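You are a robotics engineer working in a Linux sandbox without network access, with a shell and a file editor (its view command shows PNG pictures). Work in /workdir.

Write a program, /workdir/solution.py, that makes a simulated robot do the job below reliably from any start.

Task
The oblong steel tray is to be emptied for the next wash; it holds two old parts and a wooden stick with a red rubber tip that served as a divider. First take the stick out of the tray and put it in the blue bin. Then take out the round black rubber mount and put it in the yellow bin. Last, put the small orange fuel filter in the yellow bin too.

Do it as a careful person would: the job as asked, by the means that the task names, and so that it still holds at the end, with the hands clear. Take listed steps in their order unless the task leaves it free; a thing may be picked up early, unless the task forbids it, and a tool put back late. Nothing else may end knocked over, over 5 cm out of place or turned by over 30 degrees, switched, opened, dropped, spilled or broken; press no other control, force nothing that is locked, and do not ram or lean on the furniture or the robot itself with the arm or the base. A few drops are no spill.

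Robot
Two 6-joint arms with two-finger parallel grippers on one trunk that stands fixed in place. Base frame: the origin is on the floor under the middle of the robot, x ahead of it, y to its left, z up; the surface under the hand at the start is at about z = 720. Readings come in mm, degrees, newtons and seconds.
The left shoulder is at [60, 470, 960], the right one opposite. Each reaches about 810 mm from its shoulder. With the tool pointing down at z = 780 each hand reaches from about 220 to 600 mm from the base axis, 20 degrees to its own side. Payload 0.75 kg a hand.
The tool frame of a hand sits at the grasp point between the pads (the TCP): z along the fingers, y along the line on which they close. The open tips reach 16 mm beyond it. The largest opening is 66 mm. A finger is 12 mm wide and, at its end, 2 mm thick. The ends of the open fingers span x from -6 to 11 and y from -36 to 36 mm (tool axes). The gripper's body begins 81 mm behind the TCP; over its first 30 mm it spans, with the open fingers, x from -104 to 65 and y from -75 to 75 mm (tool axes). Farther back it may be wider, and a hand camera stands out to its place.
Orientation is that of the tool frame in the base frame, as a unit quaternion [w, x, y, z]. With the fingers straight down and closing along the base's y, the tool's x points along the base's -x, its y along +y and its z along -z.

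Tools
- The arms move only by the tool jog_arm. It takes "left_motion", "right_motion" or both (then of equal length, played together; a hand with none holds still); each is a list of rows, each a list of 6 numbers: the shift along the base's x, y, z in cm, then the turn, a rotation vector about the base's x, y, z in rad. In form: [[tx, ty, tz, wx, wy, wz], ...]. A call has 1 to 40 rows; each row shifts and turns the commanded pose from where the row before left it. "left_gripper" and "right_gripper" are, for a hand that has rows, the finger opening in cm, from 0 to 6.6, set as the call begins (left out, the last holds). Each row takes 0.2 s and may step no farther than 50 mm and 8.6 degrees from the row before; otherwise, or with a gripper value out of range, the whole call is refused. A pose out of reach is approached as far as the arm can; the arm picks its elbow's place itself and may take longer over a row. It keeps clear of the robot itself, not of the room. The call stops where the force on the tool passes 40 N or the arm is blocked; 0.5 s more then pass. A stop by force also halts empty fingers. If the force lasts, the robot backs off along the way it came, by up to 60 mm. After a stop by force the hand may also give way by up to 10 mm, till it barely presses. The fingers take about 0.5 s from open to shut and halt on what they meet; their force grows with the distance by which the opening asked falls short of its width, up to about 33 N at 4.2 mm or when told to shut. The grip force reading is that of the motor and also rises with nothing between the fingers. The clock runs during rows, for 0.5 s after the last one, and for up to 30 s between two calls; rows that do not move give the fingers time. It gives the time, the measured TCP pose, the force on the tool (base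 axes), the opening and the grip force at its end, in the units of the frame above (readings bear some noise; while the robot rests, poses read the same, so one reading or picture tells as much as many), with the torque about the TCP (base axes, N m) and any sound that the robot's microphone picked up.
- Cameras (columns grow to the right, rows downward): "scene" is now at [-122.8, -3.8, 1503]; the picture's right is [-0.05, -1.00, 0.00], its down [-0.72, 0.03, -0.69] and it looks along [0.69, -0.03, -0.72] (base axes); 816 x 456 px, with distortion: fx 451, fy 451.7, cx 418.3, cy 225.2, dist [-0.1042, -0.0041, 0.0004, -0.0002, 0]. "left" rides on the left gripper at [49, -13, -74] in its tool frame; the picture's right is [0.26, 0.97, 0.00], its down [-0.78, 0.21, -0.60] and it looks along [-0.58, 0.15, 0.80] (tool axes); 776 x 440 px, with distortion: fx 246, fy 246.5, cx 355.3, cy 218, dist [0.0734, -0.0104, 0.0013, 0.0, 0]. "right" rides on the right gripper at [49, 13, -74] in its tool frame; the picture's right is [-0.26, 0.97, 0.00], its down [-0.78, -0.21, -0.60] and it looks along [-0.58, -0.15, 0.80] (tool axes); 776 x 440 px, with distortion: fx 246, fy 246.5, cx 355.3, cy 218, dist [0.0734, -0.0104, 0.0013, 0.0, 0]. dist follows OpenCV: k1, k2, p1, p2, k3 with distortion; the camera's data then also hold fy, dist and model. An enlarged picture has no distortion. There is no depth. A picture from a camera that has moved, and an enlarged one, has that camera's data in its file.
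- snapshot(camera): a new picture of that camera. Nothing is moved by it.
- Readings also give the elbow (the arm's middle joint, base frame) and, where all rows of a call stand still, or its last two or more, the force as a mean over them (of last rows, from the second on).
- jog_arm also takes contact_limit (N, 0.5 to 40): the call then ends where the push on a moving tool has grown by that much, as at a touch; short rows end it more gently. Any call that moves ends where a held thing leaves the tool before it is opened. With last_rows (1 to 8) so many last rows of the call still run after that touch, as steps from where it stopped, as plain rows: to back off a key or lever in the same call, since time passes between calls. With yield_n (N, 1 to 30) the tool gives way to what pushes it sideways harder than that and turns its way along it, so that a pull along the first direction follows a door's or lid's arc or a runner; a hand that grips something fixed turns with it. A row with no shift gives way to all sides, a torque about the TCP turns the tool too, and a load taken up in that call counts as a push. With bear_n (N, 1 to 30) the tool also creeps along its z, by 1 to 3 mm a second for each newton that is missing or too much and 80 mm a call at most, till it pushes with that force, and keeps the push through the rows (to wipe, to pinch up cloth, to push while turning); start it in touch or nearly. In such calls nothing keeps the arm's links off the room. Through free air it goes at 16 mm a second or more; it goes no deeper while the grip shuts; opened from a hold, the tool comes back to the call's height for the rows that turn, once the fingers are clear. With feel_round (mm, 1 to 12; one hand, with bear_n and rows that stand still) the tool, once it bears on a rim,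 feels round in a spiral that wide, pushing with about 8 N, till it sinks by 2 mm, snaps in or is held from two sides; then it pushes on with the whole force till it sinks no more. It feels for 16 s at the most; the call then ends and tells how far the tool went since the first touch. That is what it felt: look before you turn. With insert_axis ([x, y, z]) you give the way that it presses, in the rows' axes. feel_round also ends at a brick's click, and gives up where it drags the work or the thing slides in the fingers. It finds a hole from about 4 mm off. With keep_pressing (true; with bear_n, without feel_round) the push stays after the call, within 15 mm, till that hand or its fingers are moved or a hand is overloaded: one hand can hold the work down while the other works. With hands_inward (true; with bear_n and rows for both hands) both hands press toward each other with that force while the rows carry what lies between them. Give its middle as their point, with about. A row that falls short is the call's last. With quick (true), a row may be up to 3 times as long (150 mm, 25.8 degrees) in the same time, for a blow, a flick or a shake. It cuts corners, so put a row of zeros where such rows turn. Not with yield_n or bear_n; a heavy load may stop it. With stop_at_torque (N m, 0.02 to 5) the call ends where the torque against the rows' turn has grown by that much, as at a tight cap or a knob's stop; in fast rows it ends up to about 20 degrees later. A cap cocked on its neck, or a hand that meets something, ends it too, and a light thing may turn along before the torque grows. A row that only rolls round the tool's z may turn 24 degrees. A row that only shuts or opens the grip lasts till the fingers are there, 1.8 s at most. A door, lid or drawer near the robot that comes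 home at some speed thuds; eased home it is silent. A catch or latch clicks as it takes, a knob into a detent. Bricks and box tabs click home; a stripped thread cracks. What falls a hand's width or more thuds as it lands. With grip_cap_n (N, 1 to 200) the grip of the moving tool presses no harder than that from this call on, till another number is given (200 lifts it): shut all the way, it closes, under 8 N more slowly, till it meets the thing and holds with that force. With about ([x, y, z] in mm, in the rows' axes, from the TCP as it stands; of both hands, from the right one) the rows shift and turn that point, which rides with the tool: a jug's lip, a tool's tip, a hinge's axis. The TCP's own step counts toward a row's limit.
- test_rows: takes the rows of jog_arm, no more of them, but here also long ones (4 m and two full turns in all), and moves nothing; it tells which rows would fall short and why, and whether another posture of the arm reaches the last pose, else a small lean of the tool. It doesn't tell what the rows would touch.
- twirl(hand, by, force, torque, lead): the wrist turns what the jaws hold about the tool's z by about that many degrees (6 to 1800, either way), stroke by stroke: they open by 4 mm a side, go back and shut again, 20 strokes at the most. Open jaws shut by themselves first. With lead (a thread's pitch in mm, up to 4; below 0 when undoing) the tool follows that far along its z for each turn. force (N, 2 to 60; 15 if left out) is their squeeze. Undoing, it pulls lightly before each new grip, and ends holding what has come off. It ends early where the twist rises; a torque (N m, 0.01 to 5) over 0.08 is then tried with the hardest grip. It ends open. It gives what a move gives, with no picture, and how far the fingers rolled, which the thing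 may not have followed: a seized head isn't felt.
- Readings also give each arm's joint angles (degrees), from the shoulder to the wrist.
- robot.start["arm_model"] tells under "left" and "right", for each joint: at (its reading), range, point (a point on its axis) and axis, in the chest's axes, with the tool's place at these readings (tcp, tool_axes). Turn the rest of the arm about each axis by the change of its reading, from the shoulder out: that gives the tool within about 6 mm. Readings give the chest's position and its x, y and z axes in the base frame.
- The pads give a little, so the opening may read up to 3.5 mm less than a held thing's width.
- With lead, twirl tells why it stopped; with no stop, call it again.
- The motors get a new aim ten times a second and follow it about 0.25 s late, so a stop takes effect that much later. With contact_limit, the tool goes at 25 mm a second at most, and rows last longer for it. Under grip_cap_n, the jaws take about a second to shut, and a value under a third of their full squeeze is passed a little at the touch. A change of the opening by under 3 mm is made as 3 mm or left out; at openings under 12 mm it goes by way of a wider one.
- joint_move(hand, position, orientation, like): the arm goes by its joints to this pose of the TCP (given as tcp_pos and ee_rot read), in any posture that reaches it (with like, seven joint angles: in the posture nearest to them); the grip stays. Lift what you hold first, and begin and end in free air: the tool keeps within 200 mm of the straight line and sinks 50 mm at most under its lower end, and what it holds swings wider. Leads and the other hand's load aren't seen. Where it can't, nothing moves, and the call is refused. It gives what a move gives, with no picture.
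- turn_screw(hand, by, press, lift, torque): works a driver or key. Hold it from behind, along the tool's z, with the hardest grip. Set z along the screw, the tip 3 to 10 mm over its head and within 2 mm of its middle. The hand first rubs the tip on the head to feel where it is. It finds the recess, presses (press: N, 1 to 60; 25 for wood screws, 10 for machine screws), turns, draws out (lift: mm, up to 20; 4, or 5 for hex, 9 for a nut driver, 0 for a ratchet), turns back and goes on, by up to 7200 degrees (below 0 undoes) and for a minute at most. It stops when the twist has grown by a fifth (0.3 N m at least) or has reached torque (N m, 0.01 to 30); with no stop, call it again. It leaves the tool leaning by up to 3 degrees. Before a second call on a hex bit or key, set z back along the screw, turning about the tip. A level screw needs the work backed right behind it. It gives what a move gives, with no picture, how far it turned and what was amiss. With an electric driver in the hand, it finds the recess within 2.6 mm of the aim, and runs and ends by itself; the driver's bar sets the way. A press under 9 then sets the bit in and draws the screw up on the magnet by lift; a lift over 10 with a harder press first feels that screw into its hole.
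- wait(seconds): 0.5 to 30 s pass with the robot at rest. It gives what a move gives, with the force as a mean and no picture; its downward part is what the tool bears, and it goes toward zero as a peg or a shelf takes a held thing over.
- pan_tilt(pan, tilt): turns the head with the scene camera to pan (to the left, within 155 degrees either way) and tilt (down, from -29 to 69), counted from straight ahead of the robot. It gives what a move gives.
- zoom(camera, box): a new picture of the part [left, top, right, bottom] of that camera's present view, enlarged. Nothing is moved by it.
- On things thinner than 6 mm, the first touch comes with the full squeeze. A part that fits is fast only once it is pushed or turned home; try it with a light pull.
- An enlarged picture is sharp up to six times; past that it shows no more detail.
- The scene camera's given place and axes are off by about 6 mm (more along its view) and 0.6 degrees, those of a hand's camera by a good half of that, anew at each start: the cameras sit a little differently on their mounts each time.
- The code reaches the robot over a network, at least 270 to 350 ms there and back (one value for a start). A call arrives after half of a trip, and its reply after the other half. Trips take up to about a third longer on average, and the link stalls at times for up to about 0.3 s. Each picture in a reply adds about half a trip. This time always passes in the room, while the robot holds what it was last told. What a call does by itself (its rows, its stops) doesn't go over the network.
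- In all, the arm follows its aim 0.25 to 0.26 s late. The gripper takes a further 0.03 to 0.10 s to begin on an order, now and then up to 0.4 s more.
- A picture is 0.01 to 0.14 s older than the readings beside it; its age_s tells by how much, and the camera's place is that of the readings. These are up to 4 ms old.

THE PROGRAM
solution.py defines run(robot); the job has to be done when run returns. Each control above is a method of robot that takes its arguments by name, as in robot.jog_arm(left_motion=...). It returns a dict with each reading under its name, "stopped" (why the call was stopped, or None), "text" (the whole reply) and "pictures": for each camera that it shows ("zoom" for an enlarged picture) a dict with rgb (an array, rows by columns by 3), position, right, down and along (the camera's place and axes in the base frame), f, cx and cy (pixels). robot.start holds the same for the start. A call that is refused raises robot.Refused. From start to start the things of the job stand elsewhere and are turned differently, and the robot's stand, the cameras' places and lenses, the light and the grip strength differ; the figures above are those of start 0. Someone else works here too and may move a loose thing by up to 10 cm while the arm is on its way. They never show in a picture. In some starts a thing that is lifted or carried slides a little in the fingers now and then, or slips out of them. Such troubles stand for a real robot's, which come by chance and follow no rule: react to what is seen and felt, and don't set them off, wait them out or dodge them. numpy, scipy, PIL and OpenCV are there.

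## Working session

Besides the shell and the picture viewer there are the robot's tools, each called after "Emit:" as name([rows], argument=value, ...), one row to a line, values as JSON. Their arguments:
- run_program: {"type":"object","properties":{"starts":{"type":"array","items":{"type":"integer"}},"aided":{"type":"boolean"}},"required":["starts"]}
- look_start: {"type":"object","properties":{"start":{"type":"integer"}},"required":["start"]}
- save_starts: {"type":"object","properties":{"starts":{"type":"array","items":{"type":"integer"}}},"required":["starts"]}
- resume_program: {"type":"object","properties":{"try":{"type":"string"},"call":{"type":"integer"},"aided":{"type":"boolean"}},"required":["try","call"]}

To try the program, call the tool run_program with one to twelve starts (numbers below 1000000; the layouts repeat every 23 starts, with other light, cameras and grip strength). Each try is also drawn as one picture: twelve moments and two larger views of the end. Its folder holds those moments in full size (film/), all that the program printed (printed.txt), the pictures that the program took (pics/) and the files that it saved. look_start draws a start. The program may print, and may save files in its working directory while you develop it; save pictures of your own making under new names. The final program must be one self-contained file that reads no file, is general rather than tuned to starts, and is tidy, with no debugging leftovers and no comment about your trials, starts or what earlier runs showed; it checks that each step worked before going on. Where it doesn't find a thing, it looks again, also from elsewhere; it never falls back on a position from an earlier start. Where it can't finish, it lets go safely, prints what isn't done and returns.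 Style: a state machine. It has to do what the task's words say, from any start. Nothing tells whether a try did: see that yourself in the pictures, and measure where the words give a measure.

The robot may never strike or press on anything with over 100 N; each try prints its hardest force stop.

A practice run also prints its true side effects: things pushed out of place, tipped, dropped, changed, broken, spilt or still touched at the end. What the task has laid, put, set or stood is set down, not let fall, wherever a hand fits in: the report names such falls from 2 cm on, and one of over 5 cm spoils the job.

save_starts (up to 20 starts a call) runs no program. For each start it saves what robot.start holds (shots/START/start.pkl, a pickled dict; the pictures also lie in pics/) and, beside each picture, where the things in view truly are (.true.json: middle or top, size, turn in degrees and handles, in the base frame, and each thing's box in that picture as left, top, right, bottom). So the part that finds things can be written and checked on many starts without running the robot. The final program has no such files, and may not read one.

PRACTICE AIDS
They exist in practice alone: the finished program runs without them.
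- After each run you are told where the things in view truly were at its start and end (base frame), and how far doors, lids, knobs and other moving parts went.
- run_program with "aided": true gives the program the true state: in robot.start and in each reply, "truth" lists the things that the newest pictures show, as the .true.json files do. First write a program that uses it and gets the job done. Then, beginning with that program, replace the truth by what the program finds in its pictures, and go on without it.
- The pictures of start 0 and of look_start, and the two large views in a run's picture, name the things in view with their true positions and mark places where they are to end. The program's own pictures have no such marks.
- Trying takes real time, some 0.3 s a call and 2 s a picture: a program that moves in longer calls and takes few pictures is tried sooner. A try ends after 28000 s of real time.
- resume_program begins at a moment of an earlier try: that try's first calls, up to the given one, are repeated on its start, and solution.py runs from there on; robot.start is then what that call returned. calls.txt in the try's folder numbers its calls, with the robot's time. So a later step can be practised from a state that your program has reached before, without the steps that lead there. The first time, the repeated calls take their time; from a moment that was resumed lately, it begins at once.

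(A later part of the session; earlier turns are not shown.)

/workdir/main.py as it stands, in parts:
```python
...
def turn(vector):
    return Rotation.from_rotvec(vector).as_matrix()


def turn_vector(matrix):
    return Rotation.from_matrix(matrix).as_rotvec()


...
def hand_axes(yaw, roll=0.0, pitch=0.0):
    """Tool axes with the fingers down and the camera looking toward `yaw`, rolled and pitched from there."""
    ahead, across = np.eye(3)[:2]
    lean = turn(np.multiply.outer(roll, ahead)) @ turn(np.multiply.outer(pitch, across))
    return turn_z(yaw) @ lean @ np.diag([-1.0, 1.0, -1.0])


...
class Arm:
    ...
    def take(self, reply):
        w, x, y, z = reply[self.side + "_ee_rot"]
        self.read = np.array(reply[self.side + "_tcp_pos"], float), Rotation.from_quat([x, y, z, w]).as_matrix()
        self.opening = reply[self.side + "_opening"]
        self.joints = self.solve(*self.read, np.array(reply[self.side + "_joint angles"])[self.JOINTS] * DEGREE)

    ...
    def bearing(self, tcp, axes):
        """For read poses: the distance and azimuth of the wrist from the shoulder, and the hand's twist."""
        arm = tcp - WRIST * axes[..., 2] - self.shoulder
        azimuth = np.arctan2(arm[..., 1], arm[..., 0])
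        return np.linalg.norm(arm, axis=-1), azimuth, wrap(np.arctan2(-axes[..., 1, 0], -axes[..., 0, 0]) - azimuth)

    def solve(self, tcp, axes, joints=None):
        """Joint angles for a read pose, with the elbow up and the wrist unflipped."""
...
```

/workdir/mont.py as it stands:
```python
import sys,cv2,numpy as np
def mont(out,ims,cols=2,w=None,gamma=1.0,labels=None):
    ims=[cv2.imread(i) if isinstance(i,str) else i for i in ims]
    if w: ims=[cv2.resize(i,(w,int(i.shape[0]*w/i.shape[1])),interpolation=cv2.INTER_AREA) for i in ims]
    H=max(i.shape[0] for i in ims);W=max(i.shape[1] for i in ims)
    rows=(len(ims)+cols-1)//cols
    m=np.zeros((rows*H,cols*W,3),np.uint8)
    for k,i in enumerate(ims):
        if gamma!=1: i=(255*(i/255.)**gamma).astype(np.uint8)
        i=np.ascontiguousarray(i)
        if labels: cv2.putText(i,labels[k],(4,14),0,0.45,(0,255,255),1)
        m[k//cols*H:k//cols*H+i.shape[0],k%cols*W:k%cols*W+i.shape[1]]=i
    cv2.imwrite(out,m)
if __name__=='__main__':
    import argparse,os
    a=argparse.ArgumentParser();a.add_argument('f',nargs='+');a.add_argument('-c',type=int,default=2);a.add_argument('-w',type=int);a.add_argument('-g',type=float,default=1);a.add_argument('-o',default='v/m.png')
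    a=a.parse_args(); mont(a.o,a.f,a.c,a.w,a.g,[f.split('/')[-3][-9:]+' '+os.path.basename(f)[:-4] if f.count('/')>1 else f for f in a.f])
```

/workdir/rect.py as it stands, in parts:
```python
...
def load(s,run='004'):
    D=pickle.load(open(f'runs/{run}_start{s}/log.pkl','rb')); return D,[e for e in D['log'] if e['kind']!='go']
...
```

```bash
cd /workdir && cut -c1-150 runs/007_start8/log.txt | head -175
```

```text
   1.3 #1 SURVEY stick
   5.3 #2     > l [ 250  470 1070] err [-1.1 -0.2  6. ] rot 1.3 yaw -0 lean 0 w 66.0
   9.0 #3     > r [ 250 -470 1070] err [-0.7 -0.2  7. ] rot 0.9 yaw -0 lean 0 w 66.0
   9.0 #4    find tray True 0.89 [411.2  22.3  89.8]
   9.0 #4    find blue bin True 1.17 [ 385.4 -224.5 -103.3]
   9.0 #4    find yellow bin True 0.92 [422.1 301.1  70.7]
   9.0 #5    spot stick 1.11 [456.2  45.  733.5] [ 1. -0.  0.]
   9.0 #5    spot rubber mount 0.95 [458.7 -18.8 744. ] [0. 0. 1.]
   9.0 #5    spot fuel filter 0.97 [375.4  -9.8 732.5] [1. 0. 0.]
   9.0 #5 CHOOSE stick
   9.0 #5    pick right stick cost 7.0 [408.9  44.4 742.7] [ 30.8   4.6 -14.2] [-45.  26.] depth 6.5
   9.0 #5    pick left stick cost 1.0 [411.1  45.5 741.2] [-35.9  -2.8  -1.5] [-45.   25.5] depth 8.3
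   9.0 #5 APPROACH stick
  17.7 #6     > r [353  35 900] err [ -3.4  -1.5 -14. ] rot 1.3 yaw -1 lean 15 w 66.0
  19.5 #7     fingers r 39 -> 39.0 [349.2  34.2 886.4]
  19.5 #8    look right mark 70 shift [-7.8  8.  -3.2] skew [-1.1 -0.5 -2.3] lens [-1.  0.  3.]
  19.5 #8    spot stick 1.00 [454.6  45.5 733.5] [ 1. -0.  0.]
  19.5 #8 ALIGN stick
  24.2 #9     > r [407  45 812] err [ -3.4  -1.4 -11.2] rot 0.8 yaw -2 lean 15 w 39.0
  25.7 #10     > r [407  45 812] err [ 2.8 -0.3 -2.2] rot 0.4 yaw -2 lean 15 w 39.0
  26.9 #11     > r [407  45 812] err [ 2.   1.2 -1.5] rot 0.3 yaw -2 lean 15 w 39.0
  26.9 #12    look right mark 51 shift [-11.8   8.4  -3.2] skew [-1.3 -0.5 -2.4] lens [-1. -1.  3.]
  26.9 #12    spot stick 1.11 [453.6  45.  733.5] [ 1. -0.  0.]
  29.9 #13     > r [406  45 776] err [-1.  -2.7  1.7] rot 0.2 yaw -2 lean 15 w 39.0
  31.1 #14     > r [406  45 776] err [-1.  -2.5 -5.6] rot 0.4 yaw -2 lean 15 w 39.0
  32.4 #15     > r [406  45 776] err [0.6 1.2 4.3] rot 0.3 yaw -2 lean 15 w 39.0
  32.4 #16    look right mark 42 shift [-10.2   9.   -3.2] skew [-1.1 -0.3 -2.3] lens [ 0. -1.  2.]
  32.4 #16    spot stick 1.11 [454.9  45.7 733.5] [ 1. -0.  0.]
  32.4 #16 GRASP stick
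  36.0 #17     > r [408  45 749] err [1.7 0.9 3. ] rot 0.6 yaw -2 lean 15 w 39.0
  37.4 #18     > r [408  45 747] err [-0.7 -1.1 -2.9] rot 0.3 yaw -2 lean 15 w 39.0
  38.9 #19     > r [408  45 739] err [0.9 1.5 3.9] rot 0.5 yaw -2 lean 15 w 39.0
  40.7 #20     fingers r 0 -> 12.9 [408.7  47.2 741.5]
  40.7 #20 CARRY stick
  44.1 #21      truth stick [467.0, 37.0, 895.0] yaw -90.0 tilt 91
  44.1 #21     > r [409  47 898] err [0.4 1.8 5.5] rot 0.3 yaw -2 lean 16 w 12.9
  44.1 #22    find blue bin True 0.87 [ 386.9 -222.9   76.5]
  44.1 #22    place right blue bin cost 9.9 [ 427.9 -232.5  769.9] [-9.4 -0.6] [103.   0.   0.]
  54.4 #23      truth stick [401.0, -240.0, 912.0] yaw 96.0 tilt 104
  54.4 #23     > r [ 428 -233  926] err [4.3 3.6 3.8] rot 1.4 yaw 179 lean 0 w 12.9
  54.4 #24    find blue bin True 1.10 [ 386.2 -223.9 -103.8]
  54.4 #24 LOWER stick
  54.4 #25    look right mark 48 shift [-7.8  8.3  0.6] skew [-1.8  0.  -1.3] lens [ 0. -1.  2.]
  65.2 #26      truth stick [392.0, -225.0, 914.0] yaw -83.0 tilt 107
  65.2 #26     > r [ 345 -214  933] err [-3.5  0.5  4. ] rot 1.3 yaw -1 lean 0 w 12.9
  66.5 #27      truth stick [395.0, -226.0, 910.0] yaw -84.0 tilt 106
  66.5 #27     > r [ 345 -214  933] err [-1.2  0.3 -0.6] rot 0.4 yaw -1 lean 0 w 12.9
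  69.7 #28      truth stick [393.0, -227.0, 825.0] yaw -84.0 tilt 106
  69.7 #28     > r [ 345 -214  850] err [-3.2 -1.3 -1.8] rot 0.4 yaw -1 lean 0 w 12.9
  69.7 #29    look right mark 12 shift [-7.8  8.3  0.6] skew [-1.8  0.  -1.3] lens [ 0. -1.  2.]
  72.0 #30      truth stick [392.0, -228.0, 820.0] yaw -83.0 tilt 107
  72.0 #30     > r [ 345 -214  848] err [-3.9 -2.6 -4.2] rot 0.8 yaw -1 lean 0 w 12.9
  73.3 #31      truth stick [397.0, -224.0, 825.0] yaw -84.0 tilt 106
  73.3 #31     > r [ 345 -214  848] err [1.3 1.3 0.6] rot 0.1 yaw -1 lean 0 w 12.9
  76.1 #32      truth stick [396.0, -224.0, 761.0] yaw -84.0 tilt 106
  76.1 #32     > r [ 345 -214  784] err [0.3 1.  0.4] rot 0.3 yaw -1 lean 0 w 12.9
  77.6 #33      truth stick [398.0, -223.0, 756.0] yaw -84.0 tilt 106
  77.6 #33     > r [ 345 -214  779] err [2.1 1.7 0.1] rot 0.8 yaw -1 lean 0 w 12.9
  79.1 #34      truth stick [397.0, -224.0, 752.0] yaw -84.0 tilt 105
  79.1 #34     > r [ 345 -214  774] err [0.7 1.1 0.4] rot 0.4 yaw -1 lean 0 w 12.9
  80.5 #35     > r [ 345 -214  770] err [1.5 1.1 4.3] rot 0.6 yaw -1 lean 0 w 12.9
  80.5 #35 RELEASE stick
  82.7 #36      truth stick [396.0, -224.0, 733.0] yaw -91.0 tilt 91
  82.7 #36     fingers r 29 -> 28.9 [ 346.8 -213.1  774.2]
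  85.2 #37     > r [ 347 -213  819] err [-2.   0.  -3.1] rot 0.7 yaw -1 lean 1 w 28.9
  87.6 #38     > r [ 345 -213  896] err [ 1.6  0.9 -0.1] rot 0.2 yaw -0 lean 0 w 28.9
  87.6 #38 VERIFY stick
  89.4 #39     fingers r 66 -> 65.9 [ 347.1 -212.6  897.2]
  89.4 #40    look right mark 33 shift [-6.6 10.3  2.3] skew [-1.3  2.1 -0.7] lens [-1. -1.  3.]
  89.4 #40    spot stick 0.96 [ 383.  -210.3  733.5] [1. 0. 0.]
  89.4 #40 SURVEY rubber mount
  94.2 #41     > r [ 250 -470 1070] err [-0.3  5.   2.5] rot 1.3 yaw -0 lean 0 w 65.9
  94.2 #42    find tray True 0.92 [411.5  23.   89.9]
  94.2 #42    find blue bin True 1.15 [ 385.5 -224.7 -103.3]
  94.2 #42    find yellow bin True 0.93 [422.4 301.   70.4]
  94.2 #43    spot rubber mount 0.96 [459.  -18.4 744. ] [0. 0. 1.]
  94.2 #43    spot fuel filter 0.97 [375.8  -9.8 732.5] [ 1. -0.  0.]
  94.2 #43 CHOOSE rubber mount
  94.2 #43    pick left rubber mount cost 6.2 [458.6 -16.9 748.7] [-77.4   0.3 -18.5] [ 0. 26.] depth 11.0
  94.2 #43    pick right rubber mount cost 2.3 [458.8 -19.3 748.9] [ 80.6  -0.3 -10.5] [ 0. 26.] depth 11.0
  94.2 #43 APPROACH rubber mount
 102.7 #44     > l [444  46 897] err [ -3.    2.5 -13.2] rot 1.3 yaw -78 lean 18 w 66.0
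 102.7 #45    look left mark 66 shift [-7.  12.5 -6.2] skew [ 4.1 -1.9 -2.7] lens [ 4. -3. -1.]
 102.7 #45    spot rubber mount 0.99 [461.3 -16.4 744. ] [0. 0. 1.]
 102.7 #45 ALIGN rubber mount
 108.1 #46     > l [461 -15 831] err [ -1.6   2.3 -10.3] rot 1.0 yaw -78 lean 18 w 66.0
 109.5 #47     > l [461 -15 831] err [ 1.4 -0.4 -2.4] rot 0.1 yaw -78 lean 18 w 66.0
 109.5 #48    look left mark 67 shift [-10.9  13.3  -7.5] skew [ 4.2 -2.5 -2.1] lens [ 4. -3. -1.]
 109.5 #48    spot rubber mount 0.92 [459.9 -14.5 744. ] [0. 0. 1.]
 112.8 #49     > l [459 -13 795] err [ 1.   0.1 -1.4] rot 0.3 yaw -78 lean 18 w 66.0
 112.8 #50    look left mark 58 shift [-12.5  13.3  -8.4] skew [ 4.2 -2.9 -2.3] lens [ 4. -3. -1.]
 112.8 #50    spot rubber mount 0.94 [458.4 -13.8 744. ] [0. 0. 1.]
 112.8 #50 GRASP rubber mount
 116.9 #51     > l [458 -12 755] err [-1.3  1.  -1.4] rot 0.4 yaw -78 lean 18 w 66.0
 118.4 #52     > l [458 -12 749] err [-2.5  3.3 -5.7] rot 0.7 yaw -78 lean 18 w 66.0
 120.2 #53      truth mount [468.0, -30.0, 744.0] yaw -90.0 tilt 0
 120.2 #53     fingers l 0 -> 50.3 [456.9 -10.1 742.9]
 120.2 #53 CARRY rubber mount
 123.7 #54      truth mount [471.0, -30.0, 889.0] yaw -87.0 tilt 3
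 123.7 #54     > l [457 -10 899] err [ 0.4  1.2 -9.6] rot 0.8 yaw -77 lean 18 w 50.2
 123.7 #55    find yellow bin True 0.76 [421.1 300.5  70.9]
 123.7 #55    place left yellow bin cost 9.8 [407.7 279.4 744.7] [-28.4   5.4] [-174.9    0.3  -14.4]
 126.9 #56    !! jog_arm stopped in row 4 (left hand): the force on the tool passed its limit at 40 N (the readings are from after the stop); the comm
 126.9 #56      truth mount [472.0, -27.0, 901.0] yaw -87.0 tilt 2
 126.9 #56    SETBACK the left arm was stopped (stopped in row 4 (left hand): the force on the tool passed its limit at 40 N (the readings are from af
 126.9 #56 RECOVER rubber mount
 128.7 #57      truth mount [442.0, 1.0, 751.0] yaw -123.0 tilt 90
 128.7 #57      truth filter [396.0, -20.0, 733.0] yaw -94.0 tilt 107
 128.7 #57     fingers l 66 -> 66.0 [457.4  -6.4 900.6]
 128.7 #57 SURVEY rubber mount
 134.0 #58     > l [ 250  470 1070] err [-1.1 -2.8  5.3] rot 0.8 yaw -0 lean 0 w 66.0
 134.0 #59    find tray True 0.92 [412.2  24.7  90.3]
 134.0 #59    find blue bin True 1.15 [ 386.  -224.3 -103.6]
 134.0 #59    find yellow bin True 0.93 [421.9 301.2  70.8]
 134.0 #60    spot rubber mount 0.76 [433.7  13.8 750.2] [-0.9  0.5  0. ]
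 134.0 #60    spot fuel filter 0.88 [386.   -9.3 732.5] [ 1.  -0.1  0. ]
 134.0 #60 CHOOSE rubber mount
 134.0 #60    pick left rubber mount cost 4.5 [433.2  14.8 755.1] [-121.1   -5.5  -11.2] [ 0. 26.] depth 11.0
 134.0 #60    pick right rubber mount cost 9.6 [433.5  13.7 755.2] [50.2  3.6 -1.6] [ 0. 26.] depth 11.0
 134.0 #60 APPROACH rubber mount
 142.5 #61     > l [397  51 900] err [-3.5  2.2 -7.6] rot 1.5 yaw -30 lean 12 w 66.0
 142.5 #62    look left mark 73 shift [-11.9  11.2  -5.5] skew [ 4.4 -3.2 -1.9] lens [ 4. -3. -2.]
 142.5 #62    spot rubber mount 0.84 [430.5  11.9 750.2] [ 0.9 -0.5  0. ]
 142.5 #62    pick left rubber mount cost 4.3 [429.9  12.8 755.1] [-30.3  -5.6 -10.6] [ 0. 26.] depth 11.0
 145.5 #63     > l [394  47 900] err [-1.1 -0.4 -0.2] rot 0.3 yaw -29 lean 12 w 66.0
 145.5 #64    look left mark 73 shift [-12.4  10.4  -6.5] skew [ 4.6 -3.3 -1.9] lens [ 4. -3. -2.]
 145.5 #64    spot rubber mount 0.84 [430.1  12.2 750.2] [ 0.9 -0.5  0. ]
 145.5 #64 ALIGN rubber mount
 149.6 #65     > l [430  13 847] err [-4.4  1.9 -7.3] rot 0.9 yaw -30 lean 12 w 66.0
 150.9 #66     > l [430  13 847] err [ 1.8 -2.1  7.2] rot 0.3 yaw -30 lean 12 w 66.0
 152.1 #67     > l [430  13 847] err [ 0.7 -2.7  3.5] rot 0.8 yaw -30 lean 12 w 66.0
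 152.1 #68    look left mark 50 shift [-13.1   9.9  -7. ] skew [ 4.7 -3.3 -2. ] lens [ 4. -3. -2.]
 152.1 #68    spot rubber mount 0.76 [430.   11.  750.2] [ 0.9 -0.5  0. ]
 155.3 #69     > l [429  12 811] err [-2.2  1.6 -6.3] rot 0.5 yaw -29 lean 12 w 66.0
 156.6 #70     > l [429  12 811] err [-1.1  2.4 -4.3] rot 0.7 yaw -29 lean 12 w 66.0
 157.8 #71     > l [429  12 811] err [-1.1  0.5 -1.2] rot 0.4 yaw -29 lean 12 w 66.0
 157.8 #72    look left mark 47 shift [-13.2  10.7  -7.2] skew [ 4.7 -3.3 -2.3] lens [ 4. -3. -1.]
 157.8 #72    spot rubber mount 0.79 [430.5  11.8 750.2] [ 0.8 -0.5  0. ]
 157.8 #72 GRASP rubber mount
 162.3 #73     > l [430  13 761] err [ 0.6 -0.6  0.3] rot 0.4 yaw -31 lean 12 w 66.0
 163.7 #74     > l [430  13 756] err [ 0.6 -1.6  2.2] rot 0.7 yaw -31 lean 12 w 66.0
 165.2 #75     > l [430  13 755] err [-0.1  0.7 -1.3] rot 0.3 yaw -31 lean 12 w 66.0
 167.1 #76     fingers l 0 -> 50.0 [429.4  13.2 753.8]
 167.1 #76 CARRY rubber mount
 170.5 #77      truth mount [447.0, 1.0, 901.0] yaw -122.0 tilt 91
 170.5 #77     > l [429  13 909] err [ 2.6 -0.1 -2.8] rot 0.6 yaw -31 lean 12 w 49.7
 170.5 #78    find yellow bin True 0.87 [422.1 300.3  70.6]
 170.5 #78    place left yellow bin cost 2.2 [418.3 283.4 755.8] [-18.3  -2. ] [-175.6   -2.    -1.6]
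 177.9 #79      truth mount [435.0, 273.0, 918.0] yaw 167.0 tilt 84
 177.9 #79     > l [418 283 912] err [ 2.9 -2.4  9.6] rot 1.9 yaw -105 lean 3 w 49.7
 179.3 #80      truth mount [431.0, 278.0, 909.0] yaw 167.0 tilt 83
 179.3 #80     > l [418 283 912] err [-0.8  3.  -0.2] rot 0.7 yaw -105 lean 3 w 49.7
 179.3 #81    find yellow bin True 0.88 [422.3 300.6  70.2]
 179.3 #81 LOWER rubber mount
 179.3 #82    look left mark 80 shift [-9.  17.7 -3. ] skew [ 4.4 -1.7 -2.6] lens [ 4. -3. -1.]
 182.9 #83      truth mount [429.0, 267.0, 909.0] yaw 167.0 tilt 82
 182.9 #83     > l [418 284 916] err [ 0.7 -1.  -0.3] rot 0.2 yaw -105 lean 3 w 49.7
 186.0 #84      truth mount [426.0, 267.0, 831.0] yaw 166.0 tilt 83
 186.0 #84     > l [418 284 836] err [-1.1 -0.5  1.3] rot 0.3 yaw -105 lean 3 w 49.7
 186.0 #85    look left mark 60 shift [-11.8  14.6   0.5] skew [ 4.4 -1.5 -3.1] lens [ 4. -3. -1.]
 188.3 #86      truth mount [428.0, 270.0, 829.0] yaw 167.0 tilt 82
 188.3 #86     > l [418 284 840] err [-2.2 -0.4 -1.5] rot 0.2 yaw -105 lean 3 w 49.7
 191.1 #87      truth mount [428.0, 271.0, 761.0] yaw 167.0 tilt 83
 191.1 #87     > l [418 284 770] err [-0.7  1.1  1. ] rot 0.4 yaw -105 lean 3 w 49.7
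 192.6 #88      truth mount [426.0, 271.0, 754.0] yaw 166.0 tilt 83
 192.6 #88     > l [418 284 766] err [-2.8  1.  -2.8] rot 0.7 yaw -105 lean 3 w 49.7
 194.0 #89      truth mount [429.0, 269.0, 753.0] yaw 165.0 tilt 84
 194.0 #89     > l [418 284 758] err [ 0.3 -0.3  4.3] rot 0.7 yaw -105 lean 3 w 49.8
 194.0 #89 RELEASE rubber mount
 195.9 #90      truth mount [434.0, 271.0, 751.0] yaw 161.0 tilt 90
 195.9 #90     fingers l 66 -> 65.8 [420.4 282.9 757.6]
 198.5 #91     > l [419 283 807] err [-1.2  1.3 -0.1] rot 0.5 yaw -106 lean 3 w 65.8
 200.9 #92     > l [418 285 898] err [-0.4  1.  -0.5] rot 0.6 yaw -106 lean 3 w 65.8
 200.9 #92 VERIFY rubber mount
 202.6 #93     fingers l 66 -> 65.8 [417.7 285.6 898. ]
```

```bash
cd /workdir && cut -c1-150 runs/007_start8/log.txt | sed -n '176,200p'; grep -n -B6 -A3 '!!' runs/007_start1/log.txt | cut -c1-160; python3 - <<'E'
import pickle,numpy as np
for s in(8,1):
    C=pickle.load(open(f'/workdir/runs/007_start{s}/calls.pkl','rb'))
    F=[]
    for i,(n,k,r) in enumerate(C):
        if n!='jog_arm':continue
        h='left' if 'left_motion' in k else 'right'
        F.append(int(np.linalg.norm(r[h+'_contact_force'])))
        if r['stopped']: print(i+1,r[h+'_contact_force'],r[h+'_joint angles'],len(k[h+'_motion']),np.round(k[h+'_motion'][:5],2).tolist())
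    print(F)
E
ls runs/007_start8/ov | tail -22 | tr '\n' ' '; python3 mont.py runs/007_start8/ov/*approach*left.jpg runs/007_start8/ov/*verify*.jpg runs/007_start1/ov/*verify*.jpg -c 3 -w 620 -g .8
```

```text
 202.6 #94    look left mark 89 shift [-11.4  15.2  -1.8] skew [ 4.5 -1.6 -2.5] lens [ 4. -3. -1.]
 202.6 #94    spot rubber mount 0.79 [422.8 284.6 750.2] [-0.3 -0.9  0. ]
 202.6 #94 SURVEY fuel filter
 209.0 #95     > l [ 250  470 1070] err [-1.2 -0.3  3.4] rot 1.0 yaw -0 lean 0 w 65.8
 209.0 #96    find tray True 0.95 [412.7  25.2  90.5]
 209.0 #96    find blue bin True 1.15 [ 385.5 -224.7 -103.4]
 209.0 #96    find yellow bin True 0.93 [425.1 299.2  70.6]
 209.0 #97    spot fuel filter 0.84 [382.7  -8.4 732.5] [ 1.  -0.1  0. ]
 209.0 #97 CHOOSE fuel filter
 209.0 #97    pick left fuel filter cost 2.7 [374.6  -7.4 741.9] [-84.3  -3.1  -7. ] [-7.  25.8] depth 6.5
 209.0 #97    pick right fuel filter cost 1.4 [375.5  -7.9 740.5] [65.7 -0.6 -2. ] [-7. 26.] depth 8.0
 209.0 #97 APPROACH fuel filter
 217.3 #98     > l [334   2 898] err [ 2.6  5.  -9.1] rot 1.8 yaw -3 lean 8 w 65.8
 219.1 #99     fingers l 45 -> 44.8 [336.9   6.4 889.3]
 219.1 #100    look left mark 85 shift [-5.8 12.7 -4. ] skew [ 3.3 -3.2 -1.9] lens [ 4. -3. -1.]
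 219.1 #100    spot fuel filter 0.74 [384.8  -7.4 732.5] [ 1.  -0.1  0. ]
 219.1 #100    SETBACK the hand does not see the fuel filter
 219.1 #100 RECOVER fuel filter
 222.2 #101     fingers l 66 -> 65.8 [342.5   3.5 887. ]
 223.4 #102     > l [343   3 898] err [-1.2  2.5 -6.3] rot 1.1 yaw -2 lean 9 w 65.8
 223.4 #102 SURVEY fuel filter
 228.3 #103     > l [ 250  470 1070] err [-4.6 -2.5  8.1] rot 0.7 yaw -0 lean 0 w 65.8
 228.3 #104    find tray True 0.95 [412.7  25.3  90.5]
 228.3 #104    find blue bin True 1.15 [ 385.4 -224.5 -103.3]
 228.3 #104    find yellow bin True 0.94 [425.2 299.   70.7]
103- 123.2 #55      truth filter [435.0, 71.0, 734.0] yaw -90.0 tilt 90
104- 123.2 #55      truth tray [468.0, 108.0, 741.0] yaw -91.0 tilt 0
105- 123.2 #55     fingers r 0 -> 13.5 [376.6  83.9 741.8]
106- 123.2 #55 CARRY stick
107- 126.7 #56      truth stick [431.0, 110.0, 877.0] yaw 119.0 tilt 90
108- 126.7 #56     > r [377  84 899] err [ -4.6  -0.9 -12.6] rot 1.5 yaw 29 lean 20 w 13.5
109: 128.3 #57    !! jog_arm stopped in row 2 (right hand): the force on the tool passed its limit at 40 N (the readings are from after the stop); the commanded
110- 128.3 #57      truth stick [431.0, 111.0, 895.0] yaw 120.0 tilt 92
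111- 128.3 #57    SETBACK the right arm was stopped (stopped in row 2 (right hand): the force on the tool passed its limit at 40 N (the readings are from after 
112- 128.3 #57 RECOVER stick
56 [-24.8, 26.7, -6.1] [45.8, 54.2, 0.0, 34.3, 13.7, 74.5, -30.3] 19 [[0.15, 0.12, 0.02, -0.0, 0.0, 0.0], [-0.04, 0.26, 0.0, 0.0, -0.0, -0.0], [-0.13, 0.73, 0.01, 0.0, -0.0, -0.01], [-0.2, 1.15, 0.02, 0.01, -0.0, -0.02], [-0.26, 1.51, 0.03, 0.01, -0.0, -0.03]]
[13, 12, 26, 24, 30, 7, 29, 5, 29, 25, 8, 27, 21, 6, 19, 19, 17, 11, 7, 13, 8, 6, 5, 5, 15, 7, 10, 10, 7, 9, 23, 33, 5, 6, 9, 32, 16, 11, 36, 14, 7, 22, 10, 29, 6, 19, 9, 10, 10, 5, 5, 8, 6, 15, 20, 19, 20, 6, 5, 4, 15, 20, 8, 9, 9, 8, 10, 25, 10, 19, 11, 9, 26, 23, 6, 10, 26, 17, 18, 8, 26, 17]
57 [-16.1, -28.9, -4.8] [60.8, 54.4, 0.0, 34.1, -5.1, 72.6, 38.6] 2 [[0.02, -0.01, 0.0, -0.0, -0.0, -0.0], [0.27, -0.25, 1.26, 0.02, -0.02, 0.0]]
[11, 12, 19, 14, 20, 8, 6, 6, 14, 17, 21, 9, 9, 8, 11, 14, 4, 8, 8, 23, 7, 19, 18, 6, 7, 15, 14, 19, 8, 7, 23, 21, 30, 12, 28, 29, 12, 7, 12, 21, 9, 33, 31, 9, 25, 18, 34, 7, 9, 27, 25, 30, 31, 8, 13, 30, 32, 12, 12, 31, 20, 19, 7, 18, 7, 10, 12, 6, 9, 14, 15, 9, 10, 8, 9, 21, 19, 25, 11, 24, 6, 14, 17, 6, 15, 5, 9, 22, 5, 18, 6, 18, 10, 3, 3, 6, 18, 22, 10, 9, 9, 8, 9, 20, 11, 19, 8, 6, 3, 5, 19, 21, 17, 9, 19, 6, 24, 23, 7, 18, 4, 5, 17, 8, 18, 17, 17, 8, 7, 11]
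060_survey_zoom.jpg 062_approach_left.jpg 064_approach_left.jpg 068_align_left.jpg 072_align_left.jpg 078_carry_scene.jpg 081_carry_scene.jpg 082_lower_left.jpg 085_lower_left.jpg 094_verify_left.jpg 096_survey_scene.jpg 097_survey_zoom.jpg 100_approach_left.jpg 104_survey_scene.jpg 105_survey_zoom.jpg 108_approach_left.jpg 111_survey_scene.jpg 112_survey_zoom.jpg 115_approach_left.jpg 118_survey_scene.jpg 119_survey_zoom.jpg 122_approach_left.jpg 
```

View /workdir/v/m.png

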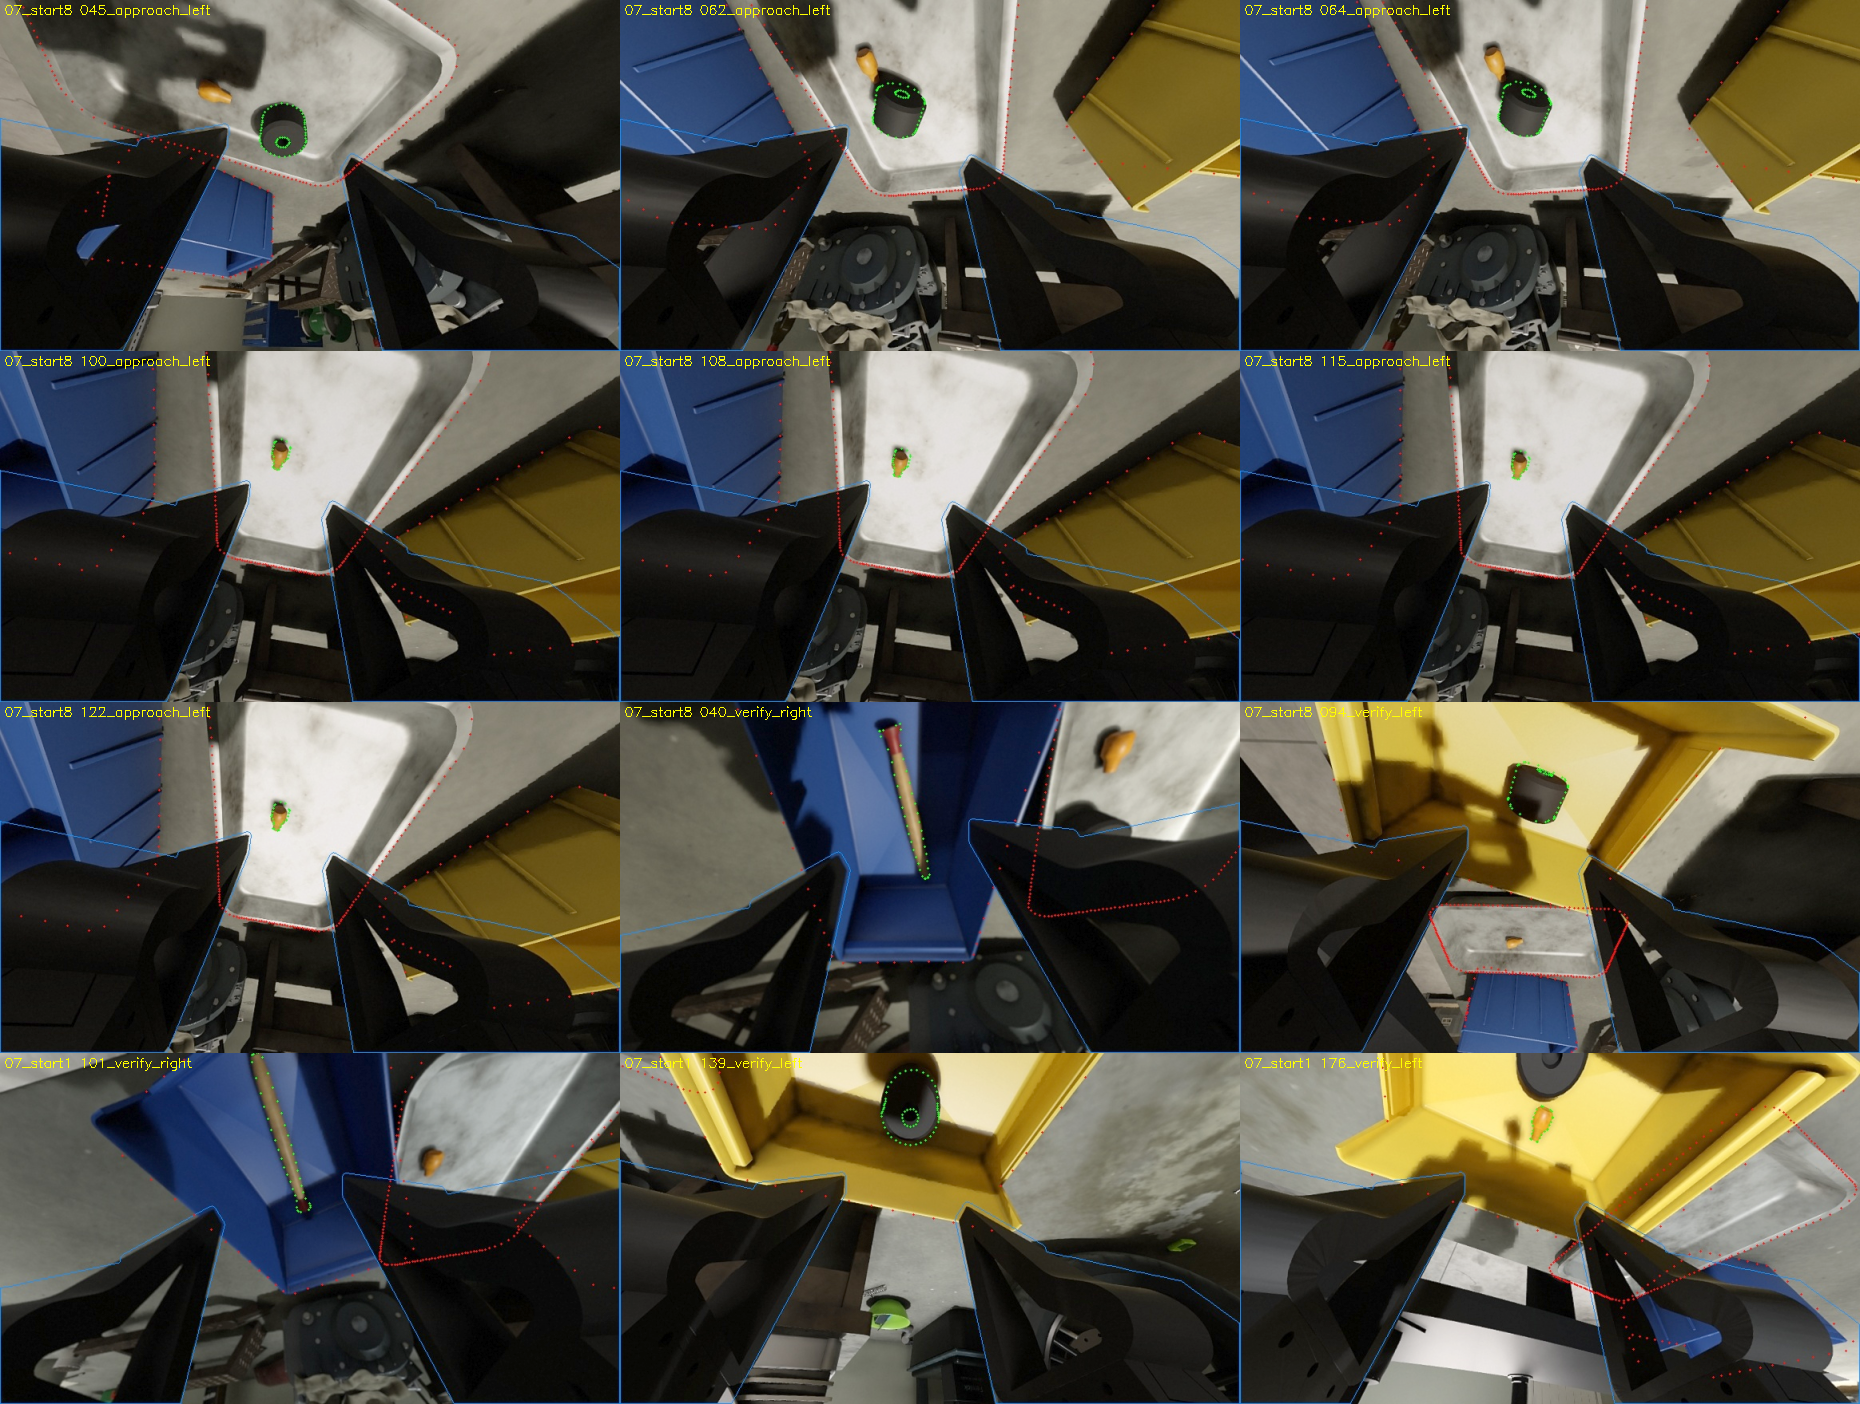

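```bash
cd /workdir && cat > t_lag.py <<'E'
import pickle,sys,glob,numpy as np,cv2, main as M
np.set_printoptions(precision=2,suppress=True,linewidth=200)
class F:
    def __init__(s,st): s.start=st
rows=[]
for d in sys.argv[1:]:
    s=int(d.split('start')[1].strip('/')); 
    st=pickle.load(open(f'shots/{s}/start.pkl','rb')); A={h:M.Arm(F(st),h) for h in('left','right')}; cmd={h:(A[h].read[0].copy(),M.hand_axes(0.)) for h in A}
    for n,k,r in pickle.load(open(d+'/calls.pkl','rb')):
        if n!='jog_arm':continue
        h='left' if 'left_motion' in k else 'right'; a=A[h]; q0=a.joints; a.take(r); p,R=cmd[h]
        for row in k[h+'_motion']: p=p+10*np.array(row[:3]); R=M.turn(row[3:])@R
        cmd[h]=(p,R)
        if r['stopped']: break
        rows.append(np.r_[np.degrees(a.joints-q0),np.degrees(a.solve(p,R,a.joints)-a.joints),a.bearing(*a.read)[0],np.linalg.norm(r[h+'_contact_force']),a.read[0][2],a.opening,len(k[h+'_motion'])])
X=np.array(rows); im=np.full((660,1500,3),255,np.uint8)
for j in range(6):
    ox,oy=30+500*(j%3),165+330*(j//3); cv2.line(im,(ox,oy),(ox+440,oy),(0,0,0)); cv2.putText(im,f'J{j+1}' if j!=3 else 'force/15',(ox,oy-140),0,.5,(0,0,0))
    for k in(-2,-1,1,2): cv2.line(im,(ox,oy-55*k),(ox+440,oy-55*k),(220,220,220))
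    for d in(300,400,500,600): cv2.putText(im,str(d),(ox+d-190,oy+150),0,.4,(0,0,0))
    for x in X:
        if x[14]<765: continue
        cv2.circle(im,(int(ox+x[12]-180),int(oy-55*(x[6+j] if j!=3 else x[13]/15))),3,(0,0,255) if x[j]>.3 else (255,0,0) if x[j]<-.3 else (0,160,0),-1 if x[16]>4 else 1)
cv2.imwrite('v/m.png',im)
E
python3 t_lag.py runs/007_start8 runs/007_start1
```

```text
(no output)
```

View /workdir/v/m.png

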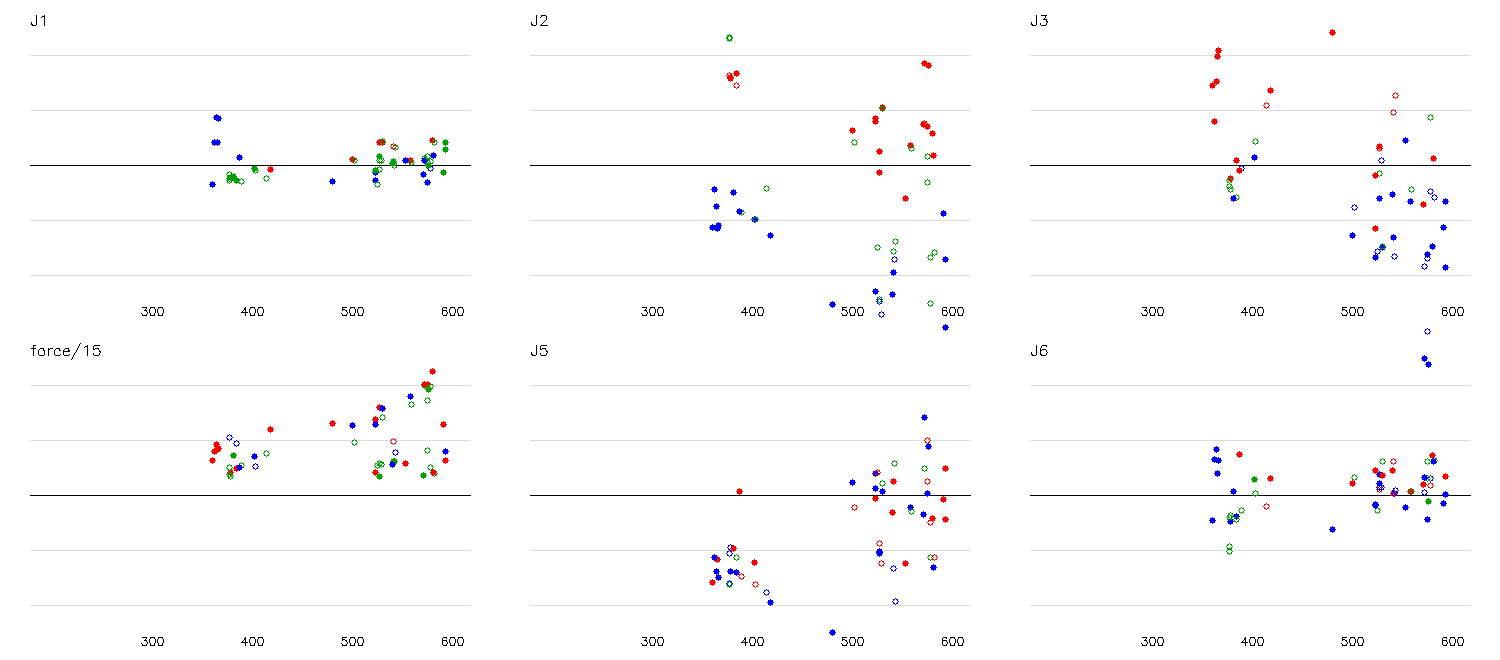

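```bash
cd /workdir && cat > t_lag2.py <<'E'
import pickle,sys,glob,numpy as np,cv2, main as M
np.set_printoptions(precision=2,suppress=True,linewidth=200)
class F:
    def __init__(s,st): s.start=st
d=sys.argv[1]; s=int(d.split('start')[1].strip('/')); 
st=pickle.load(open(f'shots/{s}/start.pkl','rb')); A={h:M.Arm(F(st),h) for h in('left','right')}; cmd={h:(A[h].read[0].copy(),M.hand_axes(0.)) for h in A}
for i,(n,k,r) in enumerate(pickle.load(open(d+'/calls.pkl','rb'))):
    if n!='jog_arm':continue
    h='left' if 'left_motion' in k else 'right'; a=A[h]; q0=a.joints; a.take(r); p,R=cmd[h]
    for row in k[h+'_motion']: p=p+10*np.array(row[:3]); R=M.turn(row[3:])@R
    cmd[h]=(p,R)
    if r['stopped']: break
    if i==5: print(r['text'][:900])
    print(i+1,h[0],len(k[h+'_motion']),'dq',np.degrees(a.joints-q0).round(1),'e',np.degrees(a.solve(p,R,a.joints)-a.joints).round(1),(p-a.read[0]).round().astype(int),np.degrees(M.turn_vector(R@a.read[1].T)).round(1))
E
python3 t_lag2.py runs/007_start8 | cut -c1-170 | head -50
```

```text
2 l 16 dq [-60.6 -45.1  50.4   0.8  -6.9 -60.7] e [ 0.9 -0.8  1.5 -0.8 -1.4  0.8] [-1  0 -5] [ 0.8 -0.6  0. ]
3 r 14 dq [-51.4 -43.8  35.3   0.4   7.  -51.2] e [ 0.4 -1.2  2.  -0.5 -1.2  0.4] [-4 -1 -6] [-0.5 -0.4 -0.1]
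time_s: 17.7
left_tcp_pos: [247.8, 470.1, 1075.1]
left_ee_rot: [0.008, 0.0, 1.0, -0.007]
left_contact_force: [6.7, -1.1, 2.1]
left_ft_torque: [-0.03, 0.03, 0.04]
left_opening: 66.0
left_gripper_force: 0.0
left_joint angles: [-0.9, -33.1, 0.0, 117.2, 0.8, 95.0, -0.9]
left_elbow: [-54.1, 468.0, 1243.9]
right_tcp_pos: [349.3, 33.4, 885.7]
right_ee_rot: [0.116, 0.006, 0.993, 0.032]
right_contact_force: [-11.3, -24.2, -2.6]
right_ft_torque: [0.38, -0.15, 0.08]
right_opening: 66.0
right_gripper_force: 0.0
right_joint angles: [63.6, 44.5, 0.0, 55.6, -10.9, 71.0, 67.0]
right_elbow: [171.8, -244.1, 1132.0]
right joints allow a turn about the tool's z of: [100.0, -240.0]
chest position: [-0.1, 0.0, 960.0]
chest axes: [[1.0, 0.0, 0.0], [0.0, 1.0, 0.0], [0.0, 0.0, 1.0]]
head pan, tilt: [2.9, 55.0]
6 r 22 dq [ 64.2  77.1 -60.9 -11.3 -24.4  67.6] e [ 0.1  0.4 -0.7 -0.1 -0.2  0.1] [1 3 0] [ 0.5 -0.3  0.1]
7 r 4 dq [ 0.   0.1 -0.2  0.1  0.1 -0. ] e [ 0.   0.3 -0.4 -0.1 -0.3  0.1] [1 2 0] [ 0.4 -0.3  0.1]
9 r 11 dq [-5.8 12.9 -8.8  1.9 -6.4 -7.1] e [-0.3  0.7 -1.6  0.2  0.  -0.4] [5 3 2] [ 0.8 -0.3  0.1]
10 r 3 dq [-0.4  0.1 -1.9 -0.   1.2 -0.9] e [-0.1 -1.7 -0.5 -0.2 -0.5  0.3] [ 5  6 22] [ 2.2 -1.6 -0.2]
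11 r 2 dq [ 0.2  0.  -0.2 -0.3 -0.   0.9] e [ 0.1 -2.5  0.9 -0.1 -1.1  0.2] [ 3  5 23] [ 2.4 -1.5  0.1]
13 r 5 dq [-0.4  1.1  4.3  0.  -5.7  0.3] e [-0.2  0.7 -0.7 -0.1 -0.4  0.2] [ 3  1 -3] [ 0.3 -0.2 -0.3]
14 r 2 dq [-0.   1.1 -0.8  0.1  0.1 -0.4] e [ 0.1  0.8 -1.9 -0.1  0.5  0. ] [2 5 2] [ 0.4 -0.5  0. ]
15 r 2 dq [ 0.1 -0.2 -1.5 -0.2  1.2  0.2] e [ 0.   0.2 -1.7 -0.1  0.2  0.3] [4 6 8] [ 1.1 -0.7 -0.3]
17 r 8 dq [ 0.   2.6  0.6 -0.8 -3.4  0.9] e [-0.   0.9 -1.1  0.1 -0.  -0.1] [ 1  2 -4] [ 0.2 -0.   0. ]
18 r 3 dq [-0.   0.6  0.2  0.4 -0.1 -0.6] e [-0.   0.8 -1.7  0.1  0.3  0.1] [3 4 1] [ 0.6 -0.3 -0.2]
19 r 3 dq [ 0.1  0.3 -0.3 -0.3 -0.8  0.5] e [-0.   1.3 -1.8 -0.1 -0.   0.2] [ 3  3 -4] [ 0.5 -0.3 -0.2]
20 r 4 dq [ 0.1  0.1  0.1 -0.3 -0.4  0.5] e [-0.1  1.2 -1.9  0.2  0.4 -0.3] [ 3  3 -3] [ 0.3 -0.1  0. ]
21 r 13 dq [  0.   -9.4 -12.9   1.6  22.   -4.2] e [-0.1 -0.9 -1.1  0.3 -0.1 -0.2] [ 3  3 16] [ 1.9 -0.9  0. ]
23 r 39 dq [ -26.5  -32.8   51.5    9.2   -4.4 -208.1] e [-0.3 -2.5  2.4  0.5 -2.5 -0.6] [-2 -2  8] [ 1.7 -2.   0.2]
26 r 39 dq [  8.8 -12.5  17.7   1.2  -5.9 189.1] e [-0.1 -1.3  1.4  0.  -2.   0.3] [0 0 2] [ 1.2 -1.4 -0.5]
27 r 2 dq [-0.2 -0.1  1.1 -0.1 -2.2  0.6] e [-0.2 -0.4  1.1 -0.3 -1.8 -0.2] [ 2 -2 -2] [ 0.5 -1.   0. ]
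28 r 12 dq [ -0.1   7.7   7.4   0.6 -15.1  -0.8] e [-0.3  1.7  0.1 -0.2 -1.4 -0.4] [  2  -1 -11] [-0.3  0.2  0.2]
30 r 2 dq [ 0.1  0.7 -0.  -0.4  0.1 -0.1] e [-0.3  1.4 -0.6 -0.2 -1.1 -0.4] [ 5  1 -7] [ 0.  -0.3  0.3]
31 r 2 dq [-0.1 -0.  -1.1  0.1  0.3 -0.1] e [-0.3 -0.9 -0.1  0.1 -1.5 -0.3] [7 3 6] [ 1.6 -1.8 -0.1]
32 r 10 dq [  0.    8.1   2.8   0.4 -11.2  -0.4] e [-0.2  1.6 -0.2  0.1 -1.4 -0.5] [  2   0 -10] [ 0.  -0.   0.1]
33 r 3 dq [-0.1  0.8 -0.  -0.  -1.1 -0.1] e [-0.2  1.6 -0.5 -0.2 -1.  -0.4] [ 2 -1 -9] [-0.2  0.   0.2]
34 r 3 dq [ 0.   0.7  0.1  0.1 -0.3  0.1] e [-0.2  1.6 -0.3 -0.1 -1.1 -0.4] [  1  -1 -10] [-0.3  0.1  0.3]
35 r 3 dq [ 0.   0.1  0.1 -0.3 -0.4  0.3] e [-0.3  2.3 -0.4  0.2 -1.6 -0.9] [  2  -1 -14] [-0.1  0.2  0.5]
36 r 4 dq [-0.  -0.  -0.  -0.   0.   0.1] e [-0.3  2.3 -0.4  0.2 -1.6 -1. ] [  2  -1 -14] [-0.1  0.2  0.6]
37 r 8 dq [ 0.1 -5.9 -0.8 -0.1  7.  -0.3] e [-0.2 -0.5 -0.6 -0.5 -1.   0.1] [8 4 6] [ 1.  -1.8  0. ]
38 r 8 dq [-0.1 -8.7 -5.2 -0.3 13.9  0.3] e [-0.1 -1.   0.1 -0.4 -1.2  0.3] [5 2 6] [ 1.  -1.8 -0.2]
39 r 4 dq [ 0.   0.  -0.3 -0.4  0.4  0.2] e [-0.1 -1.   0.4 -0.  -1.6  0. ] [4 2 5] [ 1.4 -1.7 -0.2]
```

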